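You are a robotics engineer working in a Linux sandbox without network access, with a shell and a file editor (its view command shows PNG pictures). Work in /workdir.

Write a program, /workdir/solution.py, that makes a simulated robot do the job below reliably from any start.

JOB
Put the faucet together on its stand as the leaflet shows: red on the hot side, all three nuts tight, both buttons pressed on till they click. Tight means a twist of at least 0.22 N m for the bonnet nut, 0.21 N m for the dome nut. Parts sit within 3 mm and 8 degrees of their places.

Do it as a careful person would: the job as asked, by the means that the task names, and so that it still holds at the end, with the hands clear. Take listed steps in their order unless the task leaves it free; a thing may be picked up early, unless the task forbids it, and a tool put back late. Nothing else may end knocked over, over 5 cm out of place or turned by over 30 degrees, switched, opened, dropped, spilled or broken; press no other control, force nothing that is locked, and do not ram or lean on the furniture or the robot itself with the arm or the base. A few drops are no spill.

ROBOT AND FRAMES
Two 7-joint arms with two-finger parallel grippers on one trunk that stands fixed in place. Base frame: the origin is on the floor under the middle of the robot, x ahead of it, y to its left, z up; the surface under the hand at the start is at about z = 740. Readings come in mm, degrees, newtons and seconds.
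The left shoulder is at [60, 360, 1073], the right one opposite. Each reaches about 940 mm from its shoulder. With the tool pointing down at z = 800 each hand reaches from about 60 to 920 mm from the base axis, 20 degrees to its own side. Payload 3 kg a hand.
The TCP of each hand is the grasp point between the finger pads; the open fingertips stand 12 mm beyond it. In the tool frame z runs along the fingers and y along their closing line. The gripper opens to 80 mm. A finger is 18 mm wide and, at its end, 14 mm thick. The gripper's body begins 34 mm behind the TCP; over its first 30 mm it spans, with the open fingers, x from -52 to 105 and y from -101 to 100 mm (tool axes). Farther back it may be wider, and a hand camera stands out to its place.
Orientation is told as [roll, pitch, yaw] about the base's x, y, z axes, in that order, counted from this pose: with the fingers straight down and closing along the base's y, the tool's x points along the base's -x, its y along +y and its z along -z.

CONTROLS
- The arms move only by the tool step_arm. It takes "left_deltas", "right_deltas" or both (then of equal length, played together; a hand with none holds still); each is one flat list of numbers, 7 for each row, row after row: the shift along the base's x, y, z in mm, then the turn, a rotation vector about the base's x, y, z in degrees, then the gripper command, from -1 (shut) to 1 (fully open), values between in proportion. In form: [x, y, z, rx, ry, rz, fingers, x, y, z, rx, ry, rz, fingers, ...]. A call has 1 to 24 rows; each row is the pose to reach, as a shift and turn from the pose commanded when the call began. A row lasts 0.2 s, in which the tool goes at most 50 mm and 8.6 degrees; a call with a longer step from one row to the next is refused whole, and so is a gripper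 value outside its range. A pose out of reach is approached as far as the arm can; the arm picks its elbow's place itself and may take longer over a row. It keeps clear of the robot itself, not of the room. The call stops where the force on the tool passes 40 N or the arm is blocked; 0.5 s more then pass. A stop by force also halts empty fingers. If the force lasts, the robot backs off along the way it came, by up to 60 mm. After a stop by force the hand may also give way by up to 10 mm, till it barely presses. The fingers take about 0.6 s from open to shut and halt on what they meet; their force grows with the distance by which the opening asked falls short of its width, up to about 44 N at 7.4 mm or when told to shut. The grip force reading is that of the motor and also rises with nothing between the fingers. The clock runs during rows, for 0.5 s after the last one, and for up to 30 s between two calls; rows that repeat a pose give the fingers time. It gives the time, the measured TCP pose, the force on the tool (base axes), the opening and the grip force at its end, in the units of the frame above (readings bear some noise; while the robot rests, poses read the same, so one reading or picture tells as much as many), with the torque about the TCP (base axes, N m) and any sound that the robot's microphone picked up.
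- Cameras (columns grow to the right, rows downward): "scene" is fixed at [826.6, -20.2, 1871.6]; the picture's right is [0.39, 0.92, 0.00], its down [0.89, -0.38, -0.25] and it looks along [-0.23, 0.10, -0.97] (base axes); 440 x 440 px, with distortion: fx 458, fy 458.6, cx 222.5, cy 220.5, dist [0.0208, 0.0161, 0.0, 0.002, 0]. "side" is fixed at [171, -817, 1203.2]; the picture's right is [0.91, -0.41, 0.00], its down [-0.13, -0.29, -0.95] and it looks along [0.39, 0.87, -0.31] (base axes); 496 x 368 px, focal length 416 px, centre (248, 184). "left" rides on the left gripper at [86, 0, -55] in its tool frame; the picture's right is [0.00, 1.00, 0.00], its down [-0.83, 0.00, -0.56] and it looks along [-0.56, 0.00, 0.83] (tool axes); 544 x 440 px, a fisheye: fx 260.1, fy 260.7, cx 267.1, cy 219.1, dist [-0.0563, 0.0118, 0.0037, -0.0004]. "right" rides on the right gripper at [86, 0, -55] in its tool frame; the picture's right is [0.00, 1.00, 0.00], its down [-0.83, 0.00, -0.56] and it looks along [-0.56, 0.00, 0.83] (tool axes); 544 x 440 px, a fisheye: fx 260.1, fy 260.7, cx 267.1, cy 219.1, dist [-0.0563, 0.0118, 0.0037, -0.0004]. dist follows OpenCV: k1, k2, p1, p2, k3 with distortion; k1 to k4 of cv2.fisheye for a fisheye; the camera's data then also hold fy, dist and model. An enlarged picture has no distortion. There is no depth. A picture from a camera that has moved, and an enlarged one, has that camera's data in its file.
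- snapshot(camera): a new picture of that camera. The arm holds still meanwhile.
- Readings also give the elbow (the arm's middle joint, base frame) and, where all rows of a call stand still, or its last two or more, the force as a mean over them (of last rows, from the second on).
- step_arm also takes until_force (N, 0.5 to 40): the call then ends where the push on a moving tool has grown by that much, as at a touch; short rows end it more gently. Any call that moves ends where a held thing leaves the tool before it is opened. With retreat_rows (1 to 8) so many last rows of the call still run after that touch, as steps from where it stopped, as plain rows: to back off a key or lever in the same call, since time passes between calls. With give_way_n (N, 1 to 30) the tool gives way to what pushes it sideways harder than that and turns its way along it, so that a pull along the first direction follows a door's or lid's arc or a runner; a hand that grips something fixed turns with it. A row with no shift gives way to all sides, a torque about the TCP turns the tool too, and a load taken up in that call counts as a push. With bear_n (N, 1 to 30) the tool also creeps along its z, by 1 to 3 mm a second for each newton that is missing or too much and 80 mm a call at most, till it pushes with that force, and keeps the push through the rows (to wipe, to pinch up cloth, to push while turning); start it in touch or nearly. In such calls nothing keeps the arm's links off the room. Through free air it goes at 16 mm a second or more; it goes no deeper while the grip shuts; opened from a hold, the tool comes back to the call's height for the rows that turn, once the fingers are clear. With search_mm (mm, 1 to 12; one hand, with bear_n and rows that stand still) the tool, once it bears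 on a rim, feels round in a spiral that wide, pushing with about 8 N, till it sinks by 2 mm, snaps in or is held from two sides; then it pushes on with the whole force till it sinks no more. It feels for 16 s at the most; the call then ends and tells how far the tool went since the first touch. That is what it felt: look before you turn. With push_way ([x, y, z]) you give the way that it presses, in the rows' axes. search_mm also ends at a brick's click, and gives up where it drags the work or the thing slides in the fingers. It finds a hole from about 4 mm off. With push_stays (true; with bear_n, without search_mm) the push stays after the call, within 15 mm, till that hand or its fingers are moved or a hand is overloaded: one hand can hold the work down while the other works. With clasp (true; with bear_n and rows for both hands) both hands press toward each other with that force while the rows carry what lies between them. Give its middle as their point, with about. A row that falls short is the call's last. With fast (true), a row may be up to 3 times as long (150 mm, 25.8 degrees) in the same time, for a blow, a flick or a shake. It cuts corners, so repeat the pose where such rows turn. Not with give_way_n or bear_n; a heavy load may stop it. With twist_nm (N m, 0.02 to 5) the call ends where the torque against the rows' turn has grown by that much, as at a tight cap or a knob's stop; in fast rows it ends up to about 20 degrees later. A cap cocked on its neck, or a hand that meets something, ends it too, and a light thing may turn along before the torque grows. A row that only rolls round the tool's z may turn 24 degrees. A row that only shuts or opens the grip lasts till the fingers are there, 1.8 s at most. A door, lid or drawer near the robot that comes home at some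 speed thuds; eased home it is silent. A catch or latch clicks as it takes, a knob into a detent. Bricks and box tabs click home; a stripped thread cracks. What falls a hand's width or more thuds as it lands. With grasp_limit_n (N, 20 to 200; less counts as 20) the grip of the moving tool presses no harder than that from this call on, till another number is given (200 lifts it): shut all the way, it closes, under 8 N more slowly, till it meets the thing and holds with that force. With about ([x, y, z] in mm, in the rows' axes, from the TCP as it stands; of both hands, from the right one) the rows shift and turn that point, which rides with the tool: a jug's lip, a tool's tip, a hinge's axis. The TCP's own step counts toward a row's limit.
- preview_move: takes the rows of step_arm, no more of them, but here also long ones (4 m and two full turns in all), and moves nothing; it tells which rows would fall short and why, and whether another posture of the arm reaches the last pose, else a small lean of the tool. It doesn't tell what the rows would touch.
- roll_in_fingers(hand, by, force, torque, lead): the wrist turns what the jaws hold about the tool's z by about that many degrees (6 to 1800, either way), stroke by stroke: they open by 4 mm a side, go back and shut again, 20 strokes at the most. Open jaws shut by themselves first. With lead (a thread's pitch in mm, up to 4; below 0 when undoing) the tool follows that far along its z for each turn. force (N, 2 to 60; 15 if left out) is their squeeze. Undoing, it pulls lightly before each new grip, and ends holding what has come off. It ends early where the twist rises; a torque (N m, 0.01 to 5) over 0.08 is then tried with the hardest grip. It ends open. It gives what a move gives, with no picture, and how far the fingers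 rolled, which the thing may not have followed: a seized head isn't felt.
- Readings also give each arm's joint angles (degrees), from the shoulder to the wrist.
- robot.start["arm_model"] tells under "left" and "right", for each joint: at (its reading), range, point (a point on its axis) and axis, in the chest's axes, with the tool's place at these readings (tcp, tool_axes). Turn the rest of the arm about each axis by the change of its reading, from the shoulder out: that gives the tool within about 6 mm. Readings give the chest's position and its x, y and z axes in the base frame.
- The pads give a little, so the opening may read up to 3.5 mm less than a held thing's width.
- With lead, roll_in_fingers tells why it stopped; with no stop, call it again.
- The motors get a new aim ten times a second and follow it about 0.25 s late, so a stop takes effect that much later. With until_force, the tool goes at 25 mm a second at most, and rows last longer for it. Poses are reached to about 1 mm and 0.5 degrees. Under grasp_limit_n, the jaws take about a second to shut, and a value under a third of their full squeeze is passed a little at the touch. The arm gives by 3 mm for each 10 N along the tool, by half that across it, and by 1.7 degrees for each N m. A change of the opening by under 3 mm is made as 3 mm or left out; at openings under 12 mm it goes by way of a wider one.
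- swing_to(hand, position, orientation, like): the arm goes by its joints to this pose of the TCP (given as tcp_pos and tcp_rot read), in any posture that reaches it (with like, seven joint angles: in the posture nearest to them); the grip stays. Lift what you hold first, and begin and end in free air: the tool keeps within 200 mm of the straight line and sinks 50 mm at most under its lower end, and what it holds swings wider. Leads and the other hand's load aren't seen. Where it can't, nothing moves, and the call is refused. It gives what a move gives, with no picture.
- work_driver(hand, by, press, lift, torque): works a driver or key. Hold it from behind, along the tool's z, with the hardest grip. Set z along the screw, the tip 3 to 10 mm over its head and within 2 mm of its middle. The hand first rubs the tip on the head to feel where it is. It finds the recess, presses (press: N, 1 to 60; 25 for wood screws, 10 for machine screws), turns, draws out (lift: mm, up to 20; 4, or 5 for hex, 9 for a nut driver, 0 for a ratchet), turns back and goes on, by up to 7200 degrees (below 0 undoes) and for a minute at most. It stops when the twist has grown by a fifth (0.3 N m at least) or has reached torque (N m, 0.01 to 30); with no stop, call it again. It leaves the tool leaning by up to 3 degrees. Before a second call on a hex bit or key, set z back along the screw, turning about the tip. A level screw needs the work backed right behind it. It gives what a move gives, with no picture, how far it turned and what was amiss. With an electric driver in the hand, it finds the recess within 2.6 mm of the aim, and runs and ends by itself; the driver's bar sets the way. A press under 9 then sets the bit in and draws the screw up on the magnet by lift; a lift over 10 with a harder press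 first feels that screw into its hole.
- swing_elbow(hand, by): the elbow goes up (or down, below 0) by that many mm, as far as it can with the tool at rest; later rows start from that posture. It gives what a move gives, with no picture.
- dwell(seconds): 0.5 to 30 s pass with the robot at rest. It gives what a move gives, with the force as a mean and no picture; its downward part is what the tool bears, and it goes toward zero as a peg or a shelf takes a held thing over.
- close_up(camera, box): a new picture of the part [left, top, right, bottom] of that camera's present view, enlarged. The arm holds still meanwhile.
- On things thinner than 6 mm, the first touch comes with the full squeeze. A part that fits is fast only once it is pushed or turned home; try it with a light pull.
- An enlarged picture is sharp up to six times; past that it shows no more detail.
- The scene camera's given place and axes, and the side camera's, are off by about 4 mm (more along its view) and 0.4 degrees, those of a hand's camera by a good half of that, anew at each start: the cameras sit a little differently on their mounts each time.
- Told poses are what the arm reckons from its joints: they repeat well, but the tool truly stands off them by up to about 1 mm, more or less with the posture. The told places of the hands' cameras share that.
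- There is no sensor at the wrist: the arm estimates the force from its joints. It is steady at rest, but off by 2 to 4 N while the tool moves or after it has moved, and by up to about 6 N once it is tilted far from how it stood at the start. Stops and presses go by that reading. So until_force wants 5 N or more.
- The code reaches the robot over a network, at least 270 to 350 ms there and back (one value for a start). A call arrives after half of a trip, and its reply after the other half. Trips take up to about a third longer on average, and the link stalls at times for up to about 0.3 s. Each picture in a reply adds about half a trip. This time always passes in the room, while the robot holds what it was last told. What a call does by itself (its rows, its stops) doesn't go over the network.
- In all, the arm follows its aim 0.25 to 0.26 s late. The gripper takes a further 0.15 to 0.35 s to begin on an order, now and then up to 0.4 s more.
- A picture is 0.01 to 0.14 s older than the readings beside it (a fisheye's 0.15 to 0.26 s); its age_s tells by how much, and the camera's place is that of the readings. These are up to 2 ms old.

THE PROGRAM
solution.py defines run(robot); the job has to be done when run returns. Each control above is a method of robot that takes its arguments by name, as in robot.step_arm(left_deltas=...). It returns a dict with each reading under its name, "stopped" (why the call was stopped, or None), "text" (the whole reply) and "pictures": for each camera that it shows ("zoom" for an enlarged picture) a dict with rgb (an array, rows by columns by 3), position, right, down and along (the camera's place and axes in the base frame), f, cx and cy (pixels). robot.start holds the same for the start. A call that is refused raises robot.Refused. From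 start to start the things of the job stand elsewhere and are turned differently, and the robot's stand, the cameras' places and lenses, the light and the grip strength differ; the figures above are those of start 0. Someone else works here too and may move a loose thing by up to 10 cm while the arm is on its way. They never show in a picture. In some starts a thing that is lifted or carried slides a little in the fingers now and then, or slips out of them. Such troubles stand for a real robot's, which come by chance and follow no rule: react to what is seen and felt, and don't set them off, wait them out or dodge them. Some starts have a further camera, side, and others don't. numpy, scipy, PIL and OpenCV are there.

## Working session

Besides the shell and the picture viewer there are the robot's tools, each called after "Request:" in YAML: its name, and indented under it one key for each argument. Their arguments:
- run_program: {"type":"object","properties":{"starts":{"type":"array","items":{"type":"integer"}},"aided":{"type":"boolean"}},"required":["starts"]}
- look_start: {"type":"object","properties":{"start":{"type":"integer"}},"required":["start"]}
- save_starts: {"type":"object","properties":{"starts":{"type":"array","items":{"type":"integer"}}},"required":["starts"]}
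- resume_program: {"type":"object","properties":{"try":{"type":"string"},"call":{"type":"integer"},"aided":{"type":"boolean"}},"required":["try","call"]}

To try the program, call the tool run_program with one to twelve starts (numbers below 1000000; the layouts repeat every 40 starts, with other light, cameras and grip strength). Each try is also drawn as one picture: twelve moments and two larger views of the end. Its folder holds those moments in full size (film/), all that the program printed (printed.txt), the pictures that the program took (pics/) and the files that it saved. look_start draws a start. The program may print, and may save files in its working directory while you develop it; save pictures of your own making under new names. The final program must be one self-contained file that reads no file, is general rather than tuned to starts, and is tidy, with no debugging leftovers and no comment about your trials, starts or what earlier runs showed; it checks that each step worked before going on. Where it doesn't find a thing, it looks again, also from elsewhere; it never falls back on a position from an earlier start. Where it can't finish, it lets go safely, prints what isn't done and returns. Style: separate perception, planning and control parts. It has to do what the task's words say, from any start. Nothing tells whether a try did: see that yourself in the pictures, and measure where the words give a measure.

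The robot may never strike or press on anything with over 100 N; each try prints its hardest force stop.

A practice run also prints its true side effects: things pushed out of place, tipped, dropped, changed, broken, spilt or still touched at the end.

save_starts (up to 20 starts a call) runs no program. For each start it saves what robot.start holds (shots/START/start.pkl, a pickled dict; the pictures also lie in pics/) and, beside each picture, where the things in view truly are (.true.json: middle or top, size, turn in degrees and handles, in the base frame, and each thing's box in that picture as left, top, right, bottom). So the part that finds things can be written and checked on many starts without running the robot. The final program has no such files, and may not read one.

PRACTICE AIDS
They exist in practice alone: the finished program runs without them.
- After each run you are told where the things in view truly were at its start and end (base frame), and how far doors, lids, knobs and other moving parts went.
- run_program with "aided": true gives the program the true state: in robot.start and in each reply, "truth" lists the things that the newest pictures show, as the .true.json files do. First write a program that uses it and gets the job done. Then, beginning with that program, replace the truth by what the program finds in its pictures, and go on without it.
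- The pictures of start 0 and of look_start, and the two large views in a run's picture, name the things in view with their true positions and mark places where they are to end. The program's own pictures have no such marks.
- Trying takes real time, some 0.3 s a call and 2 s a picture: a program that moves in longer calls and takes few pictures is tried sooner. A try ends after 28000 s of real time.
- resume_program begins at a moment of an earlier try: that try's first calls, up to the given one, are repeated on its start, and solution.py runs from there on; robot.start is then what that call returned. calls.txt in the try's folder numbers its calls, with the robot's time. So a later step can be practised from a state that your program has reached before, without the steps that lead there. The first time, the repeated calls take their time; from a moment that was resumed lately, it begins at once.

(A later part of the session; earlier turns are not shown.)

```bash
cd /workdir/dev; ls -la; wc -l p*.py
```

```text
total 252
drwxr-xr-x 2 agent agent  4096 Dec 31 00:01 .
drwxr-xr-x 7 agent agent  4096 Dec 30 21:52 ..
-rw-r--r-- 1 agent agent  1850 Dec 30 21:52 base0.py
-rw-r--r-- 1 agent agent  3980 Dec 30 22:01 base1.py
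-rw-r--r-- 1 agent agent   420 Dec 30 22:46 build.py
-rw-r--r-- 1 agent agent  5513 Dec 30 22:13 cal.pkl
-rw-r--r-- 1 agent agent  1204 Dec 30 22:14 data.py
-rw-r--r-- 1 agent agent  1538 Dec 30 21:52 e1.py
-rw-r--r-- 1 agent agent  1358 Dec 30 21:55 e2.py
-rw-r--r-- 1 agent agent  2182 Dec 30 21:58 e3.py
-rw-r--r-- 1 agent agent  1530 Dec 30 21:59 e4.py
-rw-r--r-- 1 agent agent  1353 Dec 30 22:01 e5.py
-rw-r--r-- 1 agent agent  2431 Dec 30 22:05 e6.py
-rw-r--r-- 1 agent agent  1908 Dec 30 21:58 fit0.py
-rw-r--r-- 1 agent agent  4620 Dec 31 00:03 harness.py
-rw-r--r-- 1 agent agent   150 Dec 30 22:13 lib.py
-rw-r--r-- 1 agent agent  1370 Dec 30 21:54 meas.py
-rw-r--r-- 1 agent agent   601 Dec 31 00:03 off.py
-rw-r--r-- 1 agent agent  6157 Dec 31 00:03 p1_geometry.py
-rw-r--r-- 1 agent agent  9448 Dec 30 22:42 p2_shapes.py
-rw-r--r-- 1 agent agent 20282 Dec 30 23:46 p3_perception.py
-rw-r--r-- 1 agent agent 20033 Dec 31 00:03 p4_planning.py
-rw-r--r-- 1 agent agent  6845 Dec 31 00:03 p5_control.py
-rw-r--r-- 1 agent agent 12673 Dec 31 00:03 p6_job.py
-rw-r--r-- 1 agent agent   336 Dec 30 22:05 stands.txt
-rw-r--r-- 1 agent agent  1943 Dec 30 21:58 t1.py
-rw-r--r-- 1 agent agent  1376 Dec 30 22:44 t10.py
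-rw-r--r-- 1 agent agent   493 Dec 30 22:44 t11.py
-rw-r--r-- 1 agent agent   619 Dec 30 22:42 t12.py
-rw-r--r-- 1 agent agent   477 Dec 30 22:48 t13.py
-rw-r--r-- 1 agent agent   839 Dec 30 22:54 t14.py
-rw-r--r-- 1 agent agent  1344 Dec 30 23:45 t15.py
-rw-r--r-- 1 agent agent   672 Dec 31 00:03 t16.py
-rw-r--r-- 1 agent agent  1500 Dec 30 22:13 t2.py
-rw-r--r-- 1 agent agent   894 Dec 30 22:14 t3.py
-rw-r--r-- 1 agent agent  1024 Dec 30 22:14 t4.py
-rw-r--r-- 1 agent agent   432 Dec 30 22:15 t5.py
-rw-r--r-- 1 agent agent  1577 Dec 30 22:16 t6.py
-rw-r--r-- 1 agent agent   671 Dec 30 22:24 t7.py
-rw-r--r-- 1 agent agent  1036 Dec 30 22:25 t8.py
-rw-r--r-- 1 agent agent  2121 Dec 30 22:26 t9.py
-rw-r--r-- 1 agent agent  1549 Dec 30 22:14 viz.py
-rw-r--r-- 1 agent agent   574 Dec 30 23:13 x1.py
-rw-r--r-- 1 agent agent   256 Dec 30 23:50 x2.py
-rw-r--r-- 1 agent agent  1221 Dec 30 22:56 x3.py
  169 p1_geometry.py
  191 p2_shapes.py
  419 p3_perception.py
  379 p4_planning.py
  161 p5_control.py
  257 p6_job.py
 1576 total
```

```bash
cd /workdir/dev; cat p1_geometry.py p2_shapes.py
```

```text
"""Put a two-handle faucet together on its stand, in the leaflet's order.

Parts of the program: geometry, shapes (the parts' drawings), perception (finding
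shapes in the hand cameras' pictures), planning (grasps that are free and in reach),
control (the arms' motions) and the job's steps.  Units: mm, degrees, N and N m.
"""
from dataclasses import dataclass, field
from functools import cached_property

import cv2
import numpy as np
from scipy.spatial import cKDTree
from scipy.spatial.transform import Rotation

# ======================================================================== geometry

X, Y, Z = np.eye(3)
TOOL_DOWN = np.diag([-1.0, 1.0, -1.0])


def unit(v):
    v = np.asarray(v, float)
    return v / np.maximum(np.linalg.norm(v, axis=-1, keepdims=True), 1e-9)


def turn(rotvec):
    """The rotation matrix of a rotation vector in degrees."""
    return Rotation.from_rotvec(rotvec, degrees=True).as_matrix()


def rotvec_of(rotation):
    return Rotation.from_matrix(rotation).as_rotvec(degrees=True)


def turn_between(a, b):
    """The least rotation that takes direction a to direction b."""
    axis = np.cross(a, b)
    return turn(unit(axis) * np.degrees(np.arctan2(np.linalg.norm(axis), np.dot(a, b))))


def frame(position=(0, 0, 0), rotation=None):
    pose = np.eye(4)
    pose[:3, 3] = position
    if rotation is not None:
        pose[:3, :3] = rotation
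    return pose


def inverse(pose):
    return frame(-pose[:3, 3] @ pose[:3, :3], pose[:3, :3].T)


def carry(pose, points):
    """Points of a frame, told in that frame's parent."""
    return np.asarray(points, float) @ pose[:3, :3].T + pose[:3, 3]


def shifted(pose, shift):
    return frame(pose[:3, 3] + shift, pose[:3, :3])


def at_height(pose, z):
    return shifted(pose, Z * (z - pose[2, 3]))


def heading(direction):
    return np.degrees(np.arctan2(direction[1], direction[0]))


def tilt_of(pose):
    return np.degrees(np.arccos(np.clip(pose[2, 2], -1, 1)))


def apart(a, b):
    """The level distance between two poses."""
    return np.linalg.norm(a[:2, 3] - b[:2, 3])


def wrap(angle, period=360.0):
    return (angle + period / 2) % period - period / 2


def ramp(value, low, high):
    return np.clip((value - low) / (high - low), 0, 1)


class Cylinder:
    def __init__(self, start, end, radius):
        self.start, self.end, self.radius = np.array(start, float), np.array(end, float), radius
        self.length = np.linalg.norm(self.end - self.start)
        self.axis = unit(self.end - self.start)
        bulge = radius * np.sqrt(np.maximum(1 - self.axis ** 2, 0))
        self.bounds = np.minimum(self.start, self.end) - bulge, np.maximum(self.start, self.end) + bulge

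    def distance(self, points):
        offset = points - (self.start + self.end) / 2
        along = offset @ self.axis
        out = np.sqrt(np.maximum(np.sum(offset ** 2, -1) - along ** 2, 0)) - self.radius
        past = np.abs(along) - self.length / 2
        return np.hypot(np.maximum(out, 0), np.maximum(past, 0)) + np.minimum(np.maximum(out, past), 0)

    def skin(self, spacing):
        rings = [(self.radius, z) for z in np.linspace(0, self.length, int(self.length / spacing) + 2)]
        rings += [(r, z) for r in np.arange(1, self.radius, spacing) for z in (0, self.length)]
        points = np.vstack([circle(r, z, count=max(6, int(6.3 * r / spacing)))[0] for r, z in rings])
        return carry(frame(self.start, turn_between(Z, self.axis)), points)

    def outline(self, eye):
        """The two straight edges that an eye sees at the cylinder's sides."""
        toward = eye - self.start - self.axis * ((eye - self.start) @ self.axis)
        near = min(self.radius / max(np.linalg.norm(toward), 1e-6), 1.0)
        across = np.cross(self.axis, unit(toward)) * np.sqrt(1 - near ** 2)
        sides = [self.radius * (unit(toward) * near + way * across) for way in (1, -1)]
        return [line(self.start + side, self.end + side, 2.5) for side in sides]


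class Box:
    def __init__(self, low, high):
        self.bounds = self.low, self.high = np.array(low, float), np.array(high, float)

    def distance(self, points):
        past = np.maximum(self.low - points, points - self.high)
        return np.linalg.norm(np.maximum(past, 0), axis=-1) + np.minimum(past.max(-1), 0)

    def skin(self, spacing):
        ticks = [np.linspace(a, b, int((b - a) / spacing) + 2) for a, b in zip(self.low, self.high)]
        points = np.stack(np.meshgrid(*ticks), -1).reshape(-1, 3)
        return points[self.distance(points) > -1e-6]


def line(start, end, spacing=4.0):
    """An edge, as points and their tangents."""
    start, end = np.array(start, float), np.array(end, float)
    count = max(2, int(np.linalg.norm(end - start) / spacing))
    steps = (np.arange(count)[:, None] + 0.5) / count
    return start + steps * (end - start), np.tile(unit(end - start), (count, 1))


def loop(points):
    return points, unit(np.roll(points, -1, 0) - np.roll(points, 1, 0))


def circle(radius, z, x=0.0, y=0.0, count=36, lobes=0, depth=0.0):
    angle = (np.arange(count) + 0.5) * 2 * np.pi / count
    radius = radius - depth * (1 + np.cos(lobes * angle)) / 2
    return loop(np.stack([x + radius * np.cos(angle), y + radius * np.sin(angle), z + 0 * angle], 1))


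def rectangle(x0, x1, y0, y1, z, spacing=4.0, corner=0.0):
    return [line((x0 + corner, y, z), (x1 - corner, y, z), spacing) for y in (y0, y1)] + \
           [line((x, y0 + corner, z), (x, y1 - corner, z), spacing) for x in (x0, x1)]


def patch(x0, x1, y0, y1, z, spacing=3.0):
    """Points that fill a level rectangle."""
    xs, ys = np.meshgrid(np.arange(x0 + 1, x1, spacing), np.arange(y0 + 1, y1, spacing))
    return np.stack([xs.ravel(), ys.ravel(), np.full(xs.size, float(z))], 1)


def band(inner, outer, z, x=0.0, y=0.0):
    """Points that fill a level ring."""
    return np.vstack([circle(r, z, x, y, max(8, int(3 * r)))[0] for r in np.arange(inner, outer + 0.1, 1.5)])


def border(x0, x1, y0, y1, z):
    """Points just outside a level rectangle."""
    return np.vstack([edge[0] for gap in (4, 7) for edge in rectangle(x0 - gap, x1 + gap, y0 - gap, y1 + gap, z)])


# ========================================================================== shapes

TABLE_Z = 740.0
DECK_HEIGHT = 50.0
VALVE_Y, VALVE_TOP, POST_TOP, ROD_X = 51.0, 30.0, 75.0, 22.0


@dataclass(eq=False)
class Shape:
    """A rigid thing in its own frame: z is up and 0 at its foot."""
    name: str
    solids: list
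    edges: list = field(default_factory=list)      # sharp edges, as points and tangents
    barrels: list = field(default_factory=list)    # cylinders whose sides show as edges
    paint: list = field(default_factory=list)      # (colour, weight, points); below 0: not that colour
    period: float = 0.0                            # it looks the same after this turn; 0 if round
    rests: tuple = (frame(),)                      # its poses when it lies at the table's origin
    spacing: float = 4.0                           # of the points that stand for its surface
    leans: bool = False                            # it is long enough to lie half on something else

    @cached_property
    def skin(self):
        return np.vstack([solid.skin(self.spacing) for solid in self.solids])

    @cached_property
    def middle(self):
        """The middle of its main colour, else of its body."""
        points = self.paint[0][2] if self.paint else self.skin
        return (points.min(0) + points.max(0)) / 2

    @cached_property
    def height(self):
        return self.skin[:, 2].max()

    @cached_property
    def radius(self):
        return np.linalg.norm(self.skin[:, :2], axis=1).max()

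    def distance(self, points):
        return np.min([solid.distance(points) for solid in self.solids], axis=0)

    def outline(self, eye):
        curves = self.edges + [edge for barrel in self.barrels for edge in barrel.outline(eye)]
        return np.vstack([curve[0] for curve in curves]), np.vstack([curve[1] for curve in curves])


def upright(radius, low, high, x=0.0, y=0.0):
    return Cylinder((x, y, low), (x, y, high), radius)


def disc_paint(colour, inner, outer, z):
    return [(colour, 1.0, band(inner + 1.5, outer - 1.5, z)), (colour, -1.0, band(outer + 4, outer + 7, z))]


def make_stand():
    """Its origin is where the post meets the deck; the hot side is +y and the spout points to -x."""
    valves = [upright(13.8, 0, VALVE_TOP, y=y) for y in (VALVE_Y, -VALVE_Y)]
    hot, cold = (-40.5, -29.7, 34.2, 67.9, 0), (-40.5, -29.7, -67.9, -34.2, 0)
    deck = (-42.2, 46, -100, 100, 0)
    blank = patch(*deck, spacing=5)
    return Shape(
        'stand',
        [Box((-42.2, -100, -10), (46, 100, 0)), Box((-35, -90, -46), (39, 90, -10)),
         Box((-52, -115, -50), (52, 115, -45)), upright(7.9, 0, 63), upright(5, 63, POST_TOP), *valves],
        rectangle(*deck) + rectangle(*hot, 2) + rectangle(*cold, 2),
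        [upright(7.8, 14, 58)] + [upright(13.75, 13, 27, y=y) for y in (VALVE_Y, -VALVE_Y)],
        [('white', 0.6, blank[(np.abs(blank[:, 0] - 2) > 22) | (np.abs(blank[:, 1]) > 75)]),
         ('white', -0.6, border(*deck)), ('red', 0.25, patch(*hot)), ('blue', 0.25, patch(*cold)),
         ('brass', 0.2, np.vstack([band(1, 9, 0, y=y) for y in (VALVE_Y, 0, -VALVE_Y)]))],
        360, (frame(Z * DECK_HEIGHT),))


def make_strip(name, colour, thickness, ribs=()):
    """The gasket and the deck plate: the origin is the middle hole, and the small hole lies at +x."""
    holes = [(14.7, 0, VALVE_Y), (14.7, 0, -VALVE_Y), (8.7, 0, 0), (4.0, ROD_X, 0)]
    outer = (-24, 31, -83, 83, thickness)
    face = patch(-22, 30, -78, 79, thickness)
    for radius, x, y in holes:
        face = face[np.hypot(face[:, 0] - x, face[:, 1] - y) > radius + 1.5]
    return Shape(
        name, [Box((-24, -83, 0), (31, 83, thickness)), *ribs],
        rectangle(*outer, corner=16) + [circle(r, thickness, x, y, 32 if r > 5 else 20) for r, x, y in holes],
        [], [(colour, 1.0, face), (colour, -0.5, border(*outer)),
             (colour, -0.5, np.vstack([band(1, 10, thickness, y=y) for y in (VALVE_Y, -VALVE_Y)]))],
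        360, leans=True)


def make_cartridge(colour):
    return Shape(
        colour + ' cartridge', [upright(9.9, 0, 20), upright(4, 20, 59)],
        [circle(9.8, 19.3), circle(3.9, 58.2, count=16)],
        [upright(9.9, 9, 19), upright(4, 24, 57)], disc_paint(colour, 2.5, 10, 16))


def make_button(colour):
    return Shape(colour + ' button', [upright(11, 0, 11)], [circle(10.9, 9.6), circle(10.9, 0.4)],
                 [upright(11, 1, 9)], disc_paint(colour, -0.5, 11, 9))


def make_spout():
    """Its origin is under the hub; the outlet is at -x and the lift rod's guide at +x."""
    bends = [(-13, 0, 29.3), (-60, 0, 50.5), (-95, 0, 55.7), (-105, 0, 38)]
    tubes = [Cylinder(a, b, 9.8) for a, b in zip(bends, bends[1:])]
    solids = [upright(15, 0, 49), upright(7.5, 0, 19, ROD_X), *tubes]
    plane = patch(-130, 45, -15, 85, 0, 2.0)[:, [0, 2, 1]]
    gap = np.min([solid.distance(plane) for solid in solids], axis=0)
    rests = tuple(frame(Z * 15, turn(Y * -3.3) @ turn(X * way)) for way in (90, -90))
    return Shape(
        'spout', solids, [circle(15, 0), circle(15, 49), circle(8.1, 49, count=24),
                          circle(7.5, 0, ROD_X, count=16), circle(7.5, 19, ROD_X, count=16)],
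        solids, [('pale', 1.0, plane[gap < -3]), ('pale', -1.0, plane[(gap > 3) & (gap < 9)])], 360, rests, leans=True)


STAND = make_stand()
GASKET = make_strip('gasket', 'black', 3)
PLATE = make_strip('deck plate', 'pale', 9, [Box((18, y - 1.5, 9), (30, y + 1.5, 14)) for y in (-10, 10)])
SEAT = Shape('valve seat', [upright(9.9, 0, 10)], [circle(9.8, 9.7), circle(9.8, 0.3), circle(4.9, 10, count=20)],
             [upright(9.9, 1, 9)], disc_paint('black', 3, 10, 6))
CARTRIDGES = {colour: make_cartridge(colour) for colour in ('red', 'blue')}
BONNET = Shape('bonnet nut', [upright(17, 0, 16)],
               [circle(18, 15.7, count=72, lobes=12, depth=1.2), circle(5.3, 15.7, count=24)],
               [], disc_paint('brass', 6, 17, 16), 30)
SPOUT = make_spout()
DOME = Shape('dome nut', [upright(14, 0, 14.8), upright(11, 14.8, 18)],
             [circle(11, 18), circle(14, 14.8), circle(13.8, 0)], [], disc_paint('pale', -0.5, 13, 16))
SLEEVE = Shape('trim sleeve', [upright(22.4, 0, 30)], [circle(22.2, 29.8, count=60), circle(5.3, 30, count=24)],
               [], disc_paint('pale', 6, 22, 30))
HANDLE = Shape('handle', [upright(20.5, 0, 24)],
               [circle(21, 23.8, count=64, lobes=8, depth=1.2), circle(4.5, 24, count=24)],
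               [], disc_paint('pale', 5, 20, 24), 45)
BUTTONS = {colour: make_button(colour) for colour in ('red', 'blue')}
ROD = Shape('lift rod', [upright(2.6, 0, 100.7), upright(7.3, 100.7, 113.5), upright(5.5, 113.5, 116)],
            [circle(7.3, 100.7), circle(7.3, 113.5), circle(5.5, 116)], [upright(2.6, 2, 98), upright(7.3, 102, 113)])
ROD_SOCKET = np.array([55.0, 0.0, 12.0])
HOLDER = Shape('rod holder', [Box((-75, -30, 0), (75, 30, 10)), upright(12, 10, 38, ROD_SOCKET[0]),
                              upright(7, 10, 33, -20.5)],
               [*rectangle(-75, 75, -30, 30, 10), circle(12, 38, ROD_SOCKET[0]), circle(7, 33, -20.5)], [],
               [('dark', 1.0, patch(-74, 75, -29, 30, 10)), ('dark', -1.0, border(-75, 75, -30, 30, 10))], 360)
RACK = Shape('rack', [Box((-75, -50, 0), (75, 50, 6))] + [Box((-75, y - 5, 6), (75, y + 5, 18)) for y in (-30, 30)],
             rectangle(-75, 75, -50, 50, 6) + [edge for y in (-30, 30) for edge in rectangle(-75, 75, y - 5, y + 5, 18)],
             [], [('brass', 1.0, patch(-74, 75, -49, 50, 8)), ('brass', -1.0, border(-75, 75, -50, 50, 8))], 180)
LEAFLET = Shape('leaflet', [Box((0, -210, 0), (4, 210, 300))],
                [line((0, -210, 0), (0, 210, 0), 8)] + [line((0, y, 0), (0, y, 90)) for y in (-210, 210)], [],
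                [('white', 1.0, patch(2, 14, -205, 205, 0)[:, [2, 1, 0]]),
                 ('white', -0.7, patch(-28, -6, -205, 205, 0)[:, [2, 1, 0]]),
                 ('white', -0.3, np.vstack([patch(2, 14, y, y + 24, 0) for y in (-240, 216)])[:, [2, 1, 0]])],
                360, (frame(Z * 2, turn(Y * 35)),), spacing=12)

LOOSE_PARTS = {GASKET: 1, PLATE: 1, SEAT: 2, CARTRIDGES['red']: 1, CARTRIDGES['blue']: 1, BONNET: 2, SPOUT: 1,
               DOME: 1, SLEEVE: 2, HANDLE: 2, BUTTONS['red']: 1, BUTTONS['blue']: 1}


@dataclass(eq=False)
class Thing:
    shape: Shape
    pose: np.ndarray
    score: float = 0.0

    @property
    def position(self):
        return self.pose[:3, 3]

    @property
    def skin(self):
        return carry(self.pose, self.shape.skin)

    @property
    def middle(self):
        return carry(self.pose, self.shape.middle)

    def distance(self, points):
        return self.shape.distance(carry(inverse(self.pose), points))


FINGERTIP = 12.0
PALM = [Box((-20, -101, -62), (20, 101, -35)), Box((-29, -102, -112), (29, 102, -62)),
        Box((-53, -15, -86), (-28, 15, -45)), Box((73, -16, -88), (111, 16, -49)), Box((28, -8, -102), (76, 8, -70)),
        upright(55, -260, -112)]


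def gripper(opening):
    """The hand's shape in the tool frame."""
    fingers = []
    for way in (1, -1):
        for width, inner, outer, back, front in ((9, 0, 14.5, -9, FINGERTIP), (10.5, 6, 21, -18, -9),
                                                 (11, 10, 27, -36, -18)):
            near, far = sorted(way * (opening / 2 + y) for y in (inner, outer))
            fingers.append(Box((-width, near, back), (width, far, front)))
    return Shape('gripper', fingers + PALM)
```

```bash
cd /workdir/dev; cat p4_planning.py
```

```text
# ======================================================================== planning

TRAVEL_Z = 890.0        # the hand and its load pass over everything on the table at this height
MOST_STRETCH, EASY_STRETCH = 706.0, 660.0       # from the shoulder to the wrist
MOST_TWIST, EASY_TWIST = 150.0, 110.0           # of the last joint, from the middle of its range

# Where each part is gripped: the height of the TCP over the part's foot, and the part's width there.
GRIPS = {GASKET: (10.5, 55), PLATE: (14, 55), SEAT: (17, 20), BONNET: (18, 35), DOME: (14.5, 28), SLEEVE: (24, 45),
         HANDLE: (18, 40), ROD: (110, 14.6), SPOUT: (36, 30),
         **{shape: (48, 8) for shape in CARTRIDGES.values()}, **{shape: (14, 22) for shape in BUTTONS.values()}}


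class Reach:
    """What an arm can reach with its elbow up."""
    UPPER_ARM, FOREARM, WRIST_LINK, HAND = 327.0, 393.0, 88.0, 207.0

    def __init__(self, start, side):
        model = start['arm_model'][side]
        self.shoulder = np.array(start['chest position']) + np.array(model['point'][0]) @ start['chest axes']
        self.middle_twist = np.mean(model['range'][6]) * np.sign(np.dot(model['axis'][6], model['tool_axes'][2]) * -1)

    def posture(self, pose):
        """The stretch and the twist with which the arm holds the tool in a pose."""
        fingers = pose[:3, 2]
        wrist = flange = pose[:3, 3] - self.HAND * fingers
        for _ in range(3):
            stretch, way = np.linalg.norm(wrist - self.shoulder), unit(wrist - self.shoulder)
            cosine = (self.FOREARM ** 2 + stretch ** 2 - self.UPPER_ARM ** 2) / (2 * self.FOREARM * stretch)
            forearm = turn(unit(np.cross(Z, way)) * (np.degrees(np.arccos(min(cosine, 1.0))) - 12)) @ way
            link = unit(forearm - (forearm @ fingers) * fingers)
            wrist = flange - self.WRIST_LINK * link
        twist = np.degrees(np.arctan2(np.cross(link, pose[:3, 0]) @ fingers, -link @ pose[:3, 0]))
        return np.linalg.norm(wrist - self.shoulder), wrap(twist - self.middle_twist)

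    def cost(self, pose, room=0.0):
        """How awkward a pose is; infinite if it is out of reach or leaves less room than asked to twist."""
        stretch, twist = self.posture(pose)
        twist = abs(twist) + room
        if stretch > MOST_STRETCH or twist > MOST_TWIST:
            return np.inf
        return stretch / 600 + 3 * ramp(stretch, EASY_STRETCH, MOST_STRETCH) + \
            twist / 200 + 2 * ramp(twist, EASY_TWIST, MOST_TWIST)

    def route(self, start, goal, step=45.0):
        """Poses along the straight line to a goal that turn the way round which the last joint allows."""
        first, last = start[:3, :3], goal[:3, :3]
        swing = rotvec_of(turn_between(first[:, 2], last[:, 2]))
        roll = rotvec_of(last @ (turn(swing) @ first).T) @ -last[:, 2]
        unrolled = self.posture(frame(goal[:3, 3], turn(swing) @ first))[1]
        drift = wrap(unrolled - self.posture(start)[1])
        wanted = self.posture(goal)[1] - self.posture(start)[1] - drift
        roll += 360 * round((wanted - roll) / 360) * (abs(roll) > 25)
        shift = goal[:3, 3] - start[:3, 3]
        count = int(np.ceil(max(1, np.linalg.norm(shift) / step, np.hypot(np.linalg.norm(swing), roll) / 8)))
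        return [frame(start[:3, 3] + share * shift, turn(share * swing) @ first @ turn(-Z * share * roll))
                for share in np.arange(1, count + 1) / count]


@dataclass(eq=False)
class Grasp:
    pose: np.ndarray        # of the tool, in the part's frame
    width: float
    cost: float = 0.0
    play: float = 12.0      # how much wider than the part the fingers open

    @property
    def opening(self):
        return self.width + self.play


def tool_pose(position, yaw=0.0, lean=0.0):
    """The tool pointing down, then leaning about its closing line (above 0: the camera rises)."""
    return frame(position, turn(Z * yaw) @ turn(Y * lean) @ TOOL_DOWN)


def plain_grasps(shape):
    """The grasps with which a part can be put in its place."""
    height, width = GRIPS[shape]
    if shape in (GASKET, PLATE):        # at the middle: held to one side, they wedge on the post
        return [Grasp(tool_pose((3.5, 0, height), yaw), width) for yaw in (90, -90)]
    if shape is SPOUT:                  # leaning away from the hand that holds the tube
        return [Grasp(tool_pose(Z * height, 180, -10), width)]
    return [Grasp(tool_pose(Z * height, yaw), width) for yaw in range(0, 360, 15)]


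def tube_grasp(spout, index=3, share=0.63, way=1):
    """From above on a lying spout's tube; with way 1 the camera is on the outlet's side."""
    up, tube = Y * np.sign(spout.pose[2, 1]), SPOUT.solids[index]
    axes = np.stack([way * tube.axis, np.cross(-up, way * tube.axis), -up], 1)
    return Grasp(frame(tube.start + share * (tube.end - tube.start) + 1.5 * up, axes), 2 * tube.radius)


def carrying_grasps(thing):
    """All grasps with which a part can be taken from where it lies, leaning ones too."""
    if thing.shape is SPOUT:
        upright_ones = [tube_grasp(thing, *spot, way) for spot in ((2, 0.45), (2, 0.8), (3, 0.5)) for way in (1, -1)]
    elif thing.shape in (GASKET, PLATE):
        height, width = GRIPS[thing.shape]
        upright_ones = [Grasp(tool_pose((3.5, y, height), yaw), width, abs(y) / 40)
                        for y in (-60, -48, -24, 0, 24, 48, 60) for yaw in (90, -90)]
    else:
        upright_ones = plain_grasps(thing.shape)
    grasps = []
    for grasp in upright_ones:
        pad = grasp.pose @ frame(Z * 6)
        for lean in (0, 15, -15, 28, -28, 40, -40):
            pose = pad @ frame(rotation=turn(Y * lean)) @ frame(Z * -6)
            tips = carry(thing.pose @ pose, [(9, 0, FINGERTIP), (-9, 0, FINGERTIP)])[:, 2].min()
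            rise = thing.pose[2, :3] * max(0.0, TABLE_Z + 1 - tips)
            grasps.append(Grasp(shifted(pose, rise), grasp.width, grasp.cost + abs(lean) / 10))
    return grasps


class Obstacles:
    """The things around a place, as points, also lowered: what comes from above has to pass them."""
    DROPS = (0, 12, 25, 50, 80, 120)

    def __init__(self, things, place, span=260):
        self.things, self.points, self.owners = things, np.zeros((0, 3)), np.zeros(0, int)
        for index, thing in enumerate(things):
            skin = thing.skin[np.linalg.norm(thing.skin[:, :2] - place[:2], axis=1) < span]
            if len(skin):
                points = np.vstack([skin - Z * drop for drop in self.DROPS])
                points = points[points[:, 2] > TABLE_Z]
                points = points[np.unique(np.rint(points / 3) @ [1, 1e3, 1e6], return_index=True)[1]]
                self.points = np.vstack([self.points, points])
                self.owners = np.append(self.owners, np.full(len(points), index))

    def clearance(self, body, above=-np.inf):
        """How near a body comes to the points above a height (30 at most), and to which thing."""
        local = carry(inverse(body.pose), self.points)
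        best, owner = 30.0, None
        for solid in body.shape.solids:
            low, high = solid.bounds
            near = np.all((local > low - best) & (local < high + best), 1) & (self.points[:, 2] > above)
            if near.any():
                distances = solid.distance(local[near])
                if distances.min() < best:
                    best, owner = distances.min(), self.things[self.owners[near][distances.argmin()]]
        return best, owner

    def hide(self, tool, point):
        """Whether something stands between the hand's camera and a point."""
        ray = point + np.linspace(0.1, 1, 25)[:, None] * (carry(tool, (86, 0, -55)) - point)
        return any(thing.distance(ray).min() < 0 for thing in self.things)


def crowding(clearance):
    return np.inf if clearance < 1.5 else 4 * ramp(-clearance, -12, -1.5) ** 2


def lowest_point(pose, opening):
    corners = np.vstack([np.stack(np.meshgrid(*np.transpose(solid.bounds)), -1).reshape(-1, 3)
                         for solid in gripper(opening).solids[:-1]])
    return carry(pose, corners)[:, 2].min()


def rate_grasps(reach, thing, grasps, obstacles, enough=6):
    """The best of the grasps that are free and in reach, with their whole costs; also the things in the way."""
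    costs = [grasp.cost + max(reach.cost(thing.pose @ grasp.pose),
                              reach.cost(at_height(thing.pose @ grasp.pose, TRAVEL_Z + 30))) for grasp in grasps]
    rated, blockers = [], []
    for index in np.argsort(costs):
        if costs[index] == np.inf or (len(rated) >= enough and costs[index] > rated[enough - 1].cost):
            break
        grasp = grasps[index]
        tool = thing.pose @ grasp.pose
        for play in (12, 5):
            clearance, blocker = obstacles.clearance(Thing(gripper(grasp.width + play), tool))
            if clearance > 4:
                break
        if crowding(clearance) == np.inf:
            blockers.append(blocker)
        elif lowest_point(tool, grasp.width + play) > TABLE_Z - 1:
            cost = costs[index] + crowding(clearance) + (play < 12) + 2 * obstacles.hide(tool, tool[:3, 3] - Z * 5)
            rated = sorted([*rated, Grasp(grasp.pose, grasp.width, cost, play)], key=lambda other: other.cost)
    return rated, blockers


def tool_cost(reach, tool, opening, obstacles, room=0.0):
    """How awkward it is to come down to a pose, and to twist by room degrees either way there."""
    cost = max(reach.cost(tool, room), reach.cost(shifted(tool, Z * 100), room))
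    if cost == np.inf or lowest_point(tool, opening) < TABLE_Z - 1:
        return np.inf
    hands = [Thing(gripper(opening), tool @ frame(rotation=turn(Z * twist))) for twist in {-room, 0, room}]
    return cost + crowding(min(obstacles.clearance(hand)[0] for hand in hands) + 1)


def travel_height(tool, load=None):
    """The height of the TCP at which the hand, turned like this, and its load pass over everything."""
    lowest = lowest_point(tool, 40)
    if load is not None:
        lowest = min(lowest, carry(tool, load.skin)[:, 2].min())
    return TRAVEL_Z + tool[2, 3] - lowest




@dataclass(eq=False)
class Step:
    """A step of the leaflet. Heights are over the deck."""
    title: str
    shape: Shape
    place: tuple            # of the part's foot, in the stand's frame
    entry: float            # from this height down, its foot may touch the stand
    rim: float              # its foot has to get past this height, where the fit is close
    release: float          # the hand takes its foot down to this height
    force: float            # with this force at most
    top: float = 0.0        # the height of the face that is pressed once it is home
    straddle: float = 0.0   # the opening of the fingers that press it
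    screwed: bool = False

    @property
    def part(self):
        return Thing(self.shape, frame(self.place))


def both_sides(title, shapes, foot, *numbers, **more):
    return [Step(f'{title} on the {side} side', shape, (0, y, foot), *numbers, **more)
            for side, y, shape in zip(('hot', 'cold'), (VALVE_Y, -VALVE_Y), shapes)]


STEPS = [
    Step('the gasket', GASKET, (0, 0, 0), 75, 63, 26.5, 34, 3, 21),
    Step('the deck plate', PLATE, (0, 0, 3), 75, 63, 26.5, 14, 12, 21),
    *both_sides('the valve seat', [SEAT] * 2, 4, 30, 30, 25, 8),
    *both_sides('the cartridge', CARTRIDGES.values(), 14, 30, 30, 14, 30, 73),
    *both_sides('the bonnet nut', [BONNET] * 2, 21.5, 73, 73, 26.5, 8, 37.5, 14, screwed=True),
    Step('the spout', SPOUT, (0, 0, 12), 75, 63, 12, 30, 61, 14),
    Step('the dome nut', DOME, (0, 0, 61), 75, 75, 68, 8, 79, screwed=True),
    *both_sides('the trim sleeve', [SLEEVE] * 2, 12, 73, 38, 12, 25, 42, 14),
    *both_sides('the handle', [HANDLE] * 2, 42, 73, 73, 42, 30, 66, 14),
    *both_sides('the button', BUTTONS.values(), 66, 73, 73, 66, 25, 77),
    Step('the lift rod', ROD, (ROD_X, 0, -20), 31, 31, -20, 15),
]


@dataclass(eq=False)
class Errand:
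    """A hand takes a part with a grasp."""
    cost: float
    side: str
    thing: Thing
    grasp: Grasp


def cheapest(options):
    """Of (cost, ...) entries the one that costs least; an infinite cost if there is none."""
    return min(options, key=lambda option: option[0], default=(np.inf, None))


def opposite(side):
    return 'right' if side == 'left' else 'left'


class Planner:
    """Chooses hands, grasps and poses from what is known of the scene."""

    def __init__(self, scene, reaches):
        self.scene, self.reaches = scene, reaches

    def obstacles(self, side, place, without=None, more=()):
        return Obstacles([*self.scene.things(side, without), *more], place)

    def grasps(self, side, thing, grasps, more=()):
        return rate_grasps(self.reaches[side], thing, grasps, self.obstacles(side, thing.position, thing, more))

    def goal(self, side, step, grasp, thing=None):
        """(cost, pose) in which a hand best brings a part to its place."""
        stand = self.scene.stand[side]
        goals = [stand @ frame((*step.place[:2], step.release))]
        if step.shape.period < 360:
            own = heading(-grasp.pose[:3, 0])
            goals = [goals[0] @ frame(rotation=turn(Z * (yaw - own))) for yaw in range(0, 360, 30)]
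        obstacles = self.obstacles(side, goals[0][:3, 3], thing)
        return cheapest([(tool_cost(self.reaches[side], goal @ grasp.pose, grasp.width + 9, obstacles, 45 * step.screwed)
                          + 2 * obstacles.hide(goal @ grasp.pose, goal[:3, 3] + Z * step.shape.height), goal)
                         for goal in goals])

    def meeting(self, side, grasp):
        """(cost, pose) in which a hand that holds the spout's tube best offers the hub to the other hand."""
        outward, up = (1 if side == 'left' else -1), -np.sign(grasp.pose[1, 2])
        axes = np.stack([up * outward * X, up * unit((0, outward, 1)), unit((0, -outward, 1))], 1)
        poses = [frame((x, 0, 1010), turn(Z * yaw) @ axes) @ frame((40, 0, -40))
                 for x in (500, 560) for yaw in range(-30, 31, 15)]
        taking = plain_grasps(SPOUT)[0].pose
        return cheapest([(self.reaches[side].cost(pose @ grasp.pose) + self.reaches[opposite(side)].cost(pose @ taking),
                          pose) for pose in poses])

    def fetching(self, step):
        """The best errand that gets a step's part to its place, if there is one."""
        errands = []
        for thing in [thing for thing in self.scene.loose if thing.shape is step.shape]:
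            for side in self.reaches:
                if thing.shape is SPOUT:
                    for grasp in self.grasps(side, thing, [tube_grasp(thing)])[0]:
                        rest = self.meeting(side, grasp)[0] + self.goal(opposite(side), step, plain_grasps(SPOUT)[0], thing)[0]
                        errands.append(Errand(grasp.cost + rest, side, thing, grasp))
                    continue
                for grasp in self.grasps(side, thing, plain_grasps(thing.shape))[0][:2 if thing.shape.leans else 1]:
                    errands.append(Errand(grasp.cost + self.goal(side, step, grasp, thing)[0], side, thing, grasp))
        return min((errand for errand in errands if errand.cost < np.inf), key=lambda errand: errand.cost, default=None)

    def finished_faucet(self, side):
        return [Thing(step.shape, self.scene.stand[side] @ step.part.pose) for step in STEPS if step.shape is not ROD]

    def free_spots(self, side, thing):
        """Places near the robot with room for a part and a hand, the best first."""
        others = [*self.scene.things(side, thing), *self.finished_faucet(side)]
        taken = cKDTree(np.vstack([other.skin[:, :2] for other in others]))
        spots = np.stack(np.meshgrid(np.arange(390, 640, 20), np.arange(-400, 401, 20), [TABLE_Z]), -1).reshape(-1, 3)
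        room = taken.query(spots[:, :2])[0] - np.linalg.norm((thing.shape.skin - thing.shape.middle)[:, :2], axis=1).max()
        costs = np.abs(spots[:, 1]) / 200 + spots[:, 0] / 400 - np.minimum(room, 70) / 25
        useful = (room > 15) & (np.linalg.norm(spots - thing.middle, axis=1) > 60)
        return spots[useful][np.argsort(costs[useful])]

    def resting_place(self, side, thing, grasp):
        """(cost, pose) in which a hand best sets a part down."""
        shape = thing.shape
        rest = max(shape.rests, key=lambda pose: pose[2, :3] @ thing.pose[2, :3])
        rest = shifted(rest, -carry(rest, shape.middle) * (X + Y))
        for spot in self.free_spots(side, thing)[:12]:
            obstacles = self.obstacles(side, spot, thing)
            poses = [frame(spot, turn(Z * yaw)) @ rest
                     for yaw in (range(-60, 61, 30) if shape is SPOUT else range(0, 360, 30))]
            best = cheapest([(tool_cost(self.reaches[side], pose @ grasp.pose, grasp.opening, obstacles), pose)
                             for pose in poses])
            if best[0] < np.inf:
                return best
        return np.inf, None

    def shifting(self, things, depth=2):
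        """The best errand that moves one of the things to a free spot, or else one of those in their way."""
        errands, blockers = [], []
        for thing in things:
            for side in self.reaches:
                grasps, in_the_way = self.grasps(side, thing, carrying_grasps(thing))
                blockers += in_the_way
                for grasp in grasps:
                    cost = self.resting_place(side, thing, grasp)[0]
                    if cost < np.inf:
                        errands.append(Errand(grasp.cost + cost, side, thing, grasp))
                        break
        blockers = [thing for thing in self.scene.loose if thing in blockers and thing.shape not in (ROD, GASKET)]
        if not errands and blockers and depth:
            return self.shifting(blockers, depth - 1)
        return min(errands, key=lambda errand: errand.cost, default=None)

    def shut_in(self):
        """The loose parts that the spout would keep the hands from."""
        return [thing for thing in self.scene.loose if thing.shape not in (SPOUT, ROD)
                and np.linalg.norm(thing.position - self.scene.stand['right'][:3, 3]) < 260
                and not any(self.grasps(side, thing, plain_grasps(thing.shape), self.finished_faucet(side))[0]
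                            for side in self.reaches)]

    def way_out(self, side, thing):
        """The least level shift that takes a lying part out from under the deck's edge."""
        stand = self.scene.stand[side]
        skin, (low, high) = carry(inverse(stand), thing.skin), STAND.solids[0].bounds
        skin = skin[skin[:, 2] < low[2]]
        shifts = [length * way for length in range(0, 60, 3) for way in (X, -X, Y, -Y)]
        return next((stand[:3, :3] @ shift for shift in shifts
                     if not np.all((skin + shift > low - 2.5)[:, :2] & (skin + shift < high + 2.5)[:, :2], 1).any()), 0 * X)

    def pressing(self, step):
        """(cost, side, pose) in which a hand's fingertips best press on a part that is home."""
        options = []
        for side, reach in self.reaches.items():
            spot = self.scene.stand[side] @ frame((*step.place[:2], step.top))
            if step.shape in (GASKET, PLATE):       # leaning, so that the hand's body clears the post
                tools = [spot @ tool_pose(0 * Z, yaw, 45) @ frame((9, 0, -FINGERTIP)) for yaw in (180, 165, 195, 0, 15, -15)]
                obstacles = Obstacles(self.scene.furniture + self.scene.loose, spot[:3, 3])
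            else:
                tools = [spot @ tool_pose(Z * FINGERTIP, yaw) for yaw in range(0, 360, 30)]
                obstacles = Obstacles([thing for thing in self.scene.things(side)
                                       if thing.shape is STAND and step.place[1] or apart(thing.pose, spot) > 10], spot[:3, 3])
            options += [(tool_cost(reach, tool, step.straddle, obstacles) + index / 100, side, tool)
                        for index, tool in enumerate(tools)]
        return cheapest(options)
```

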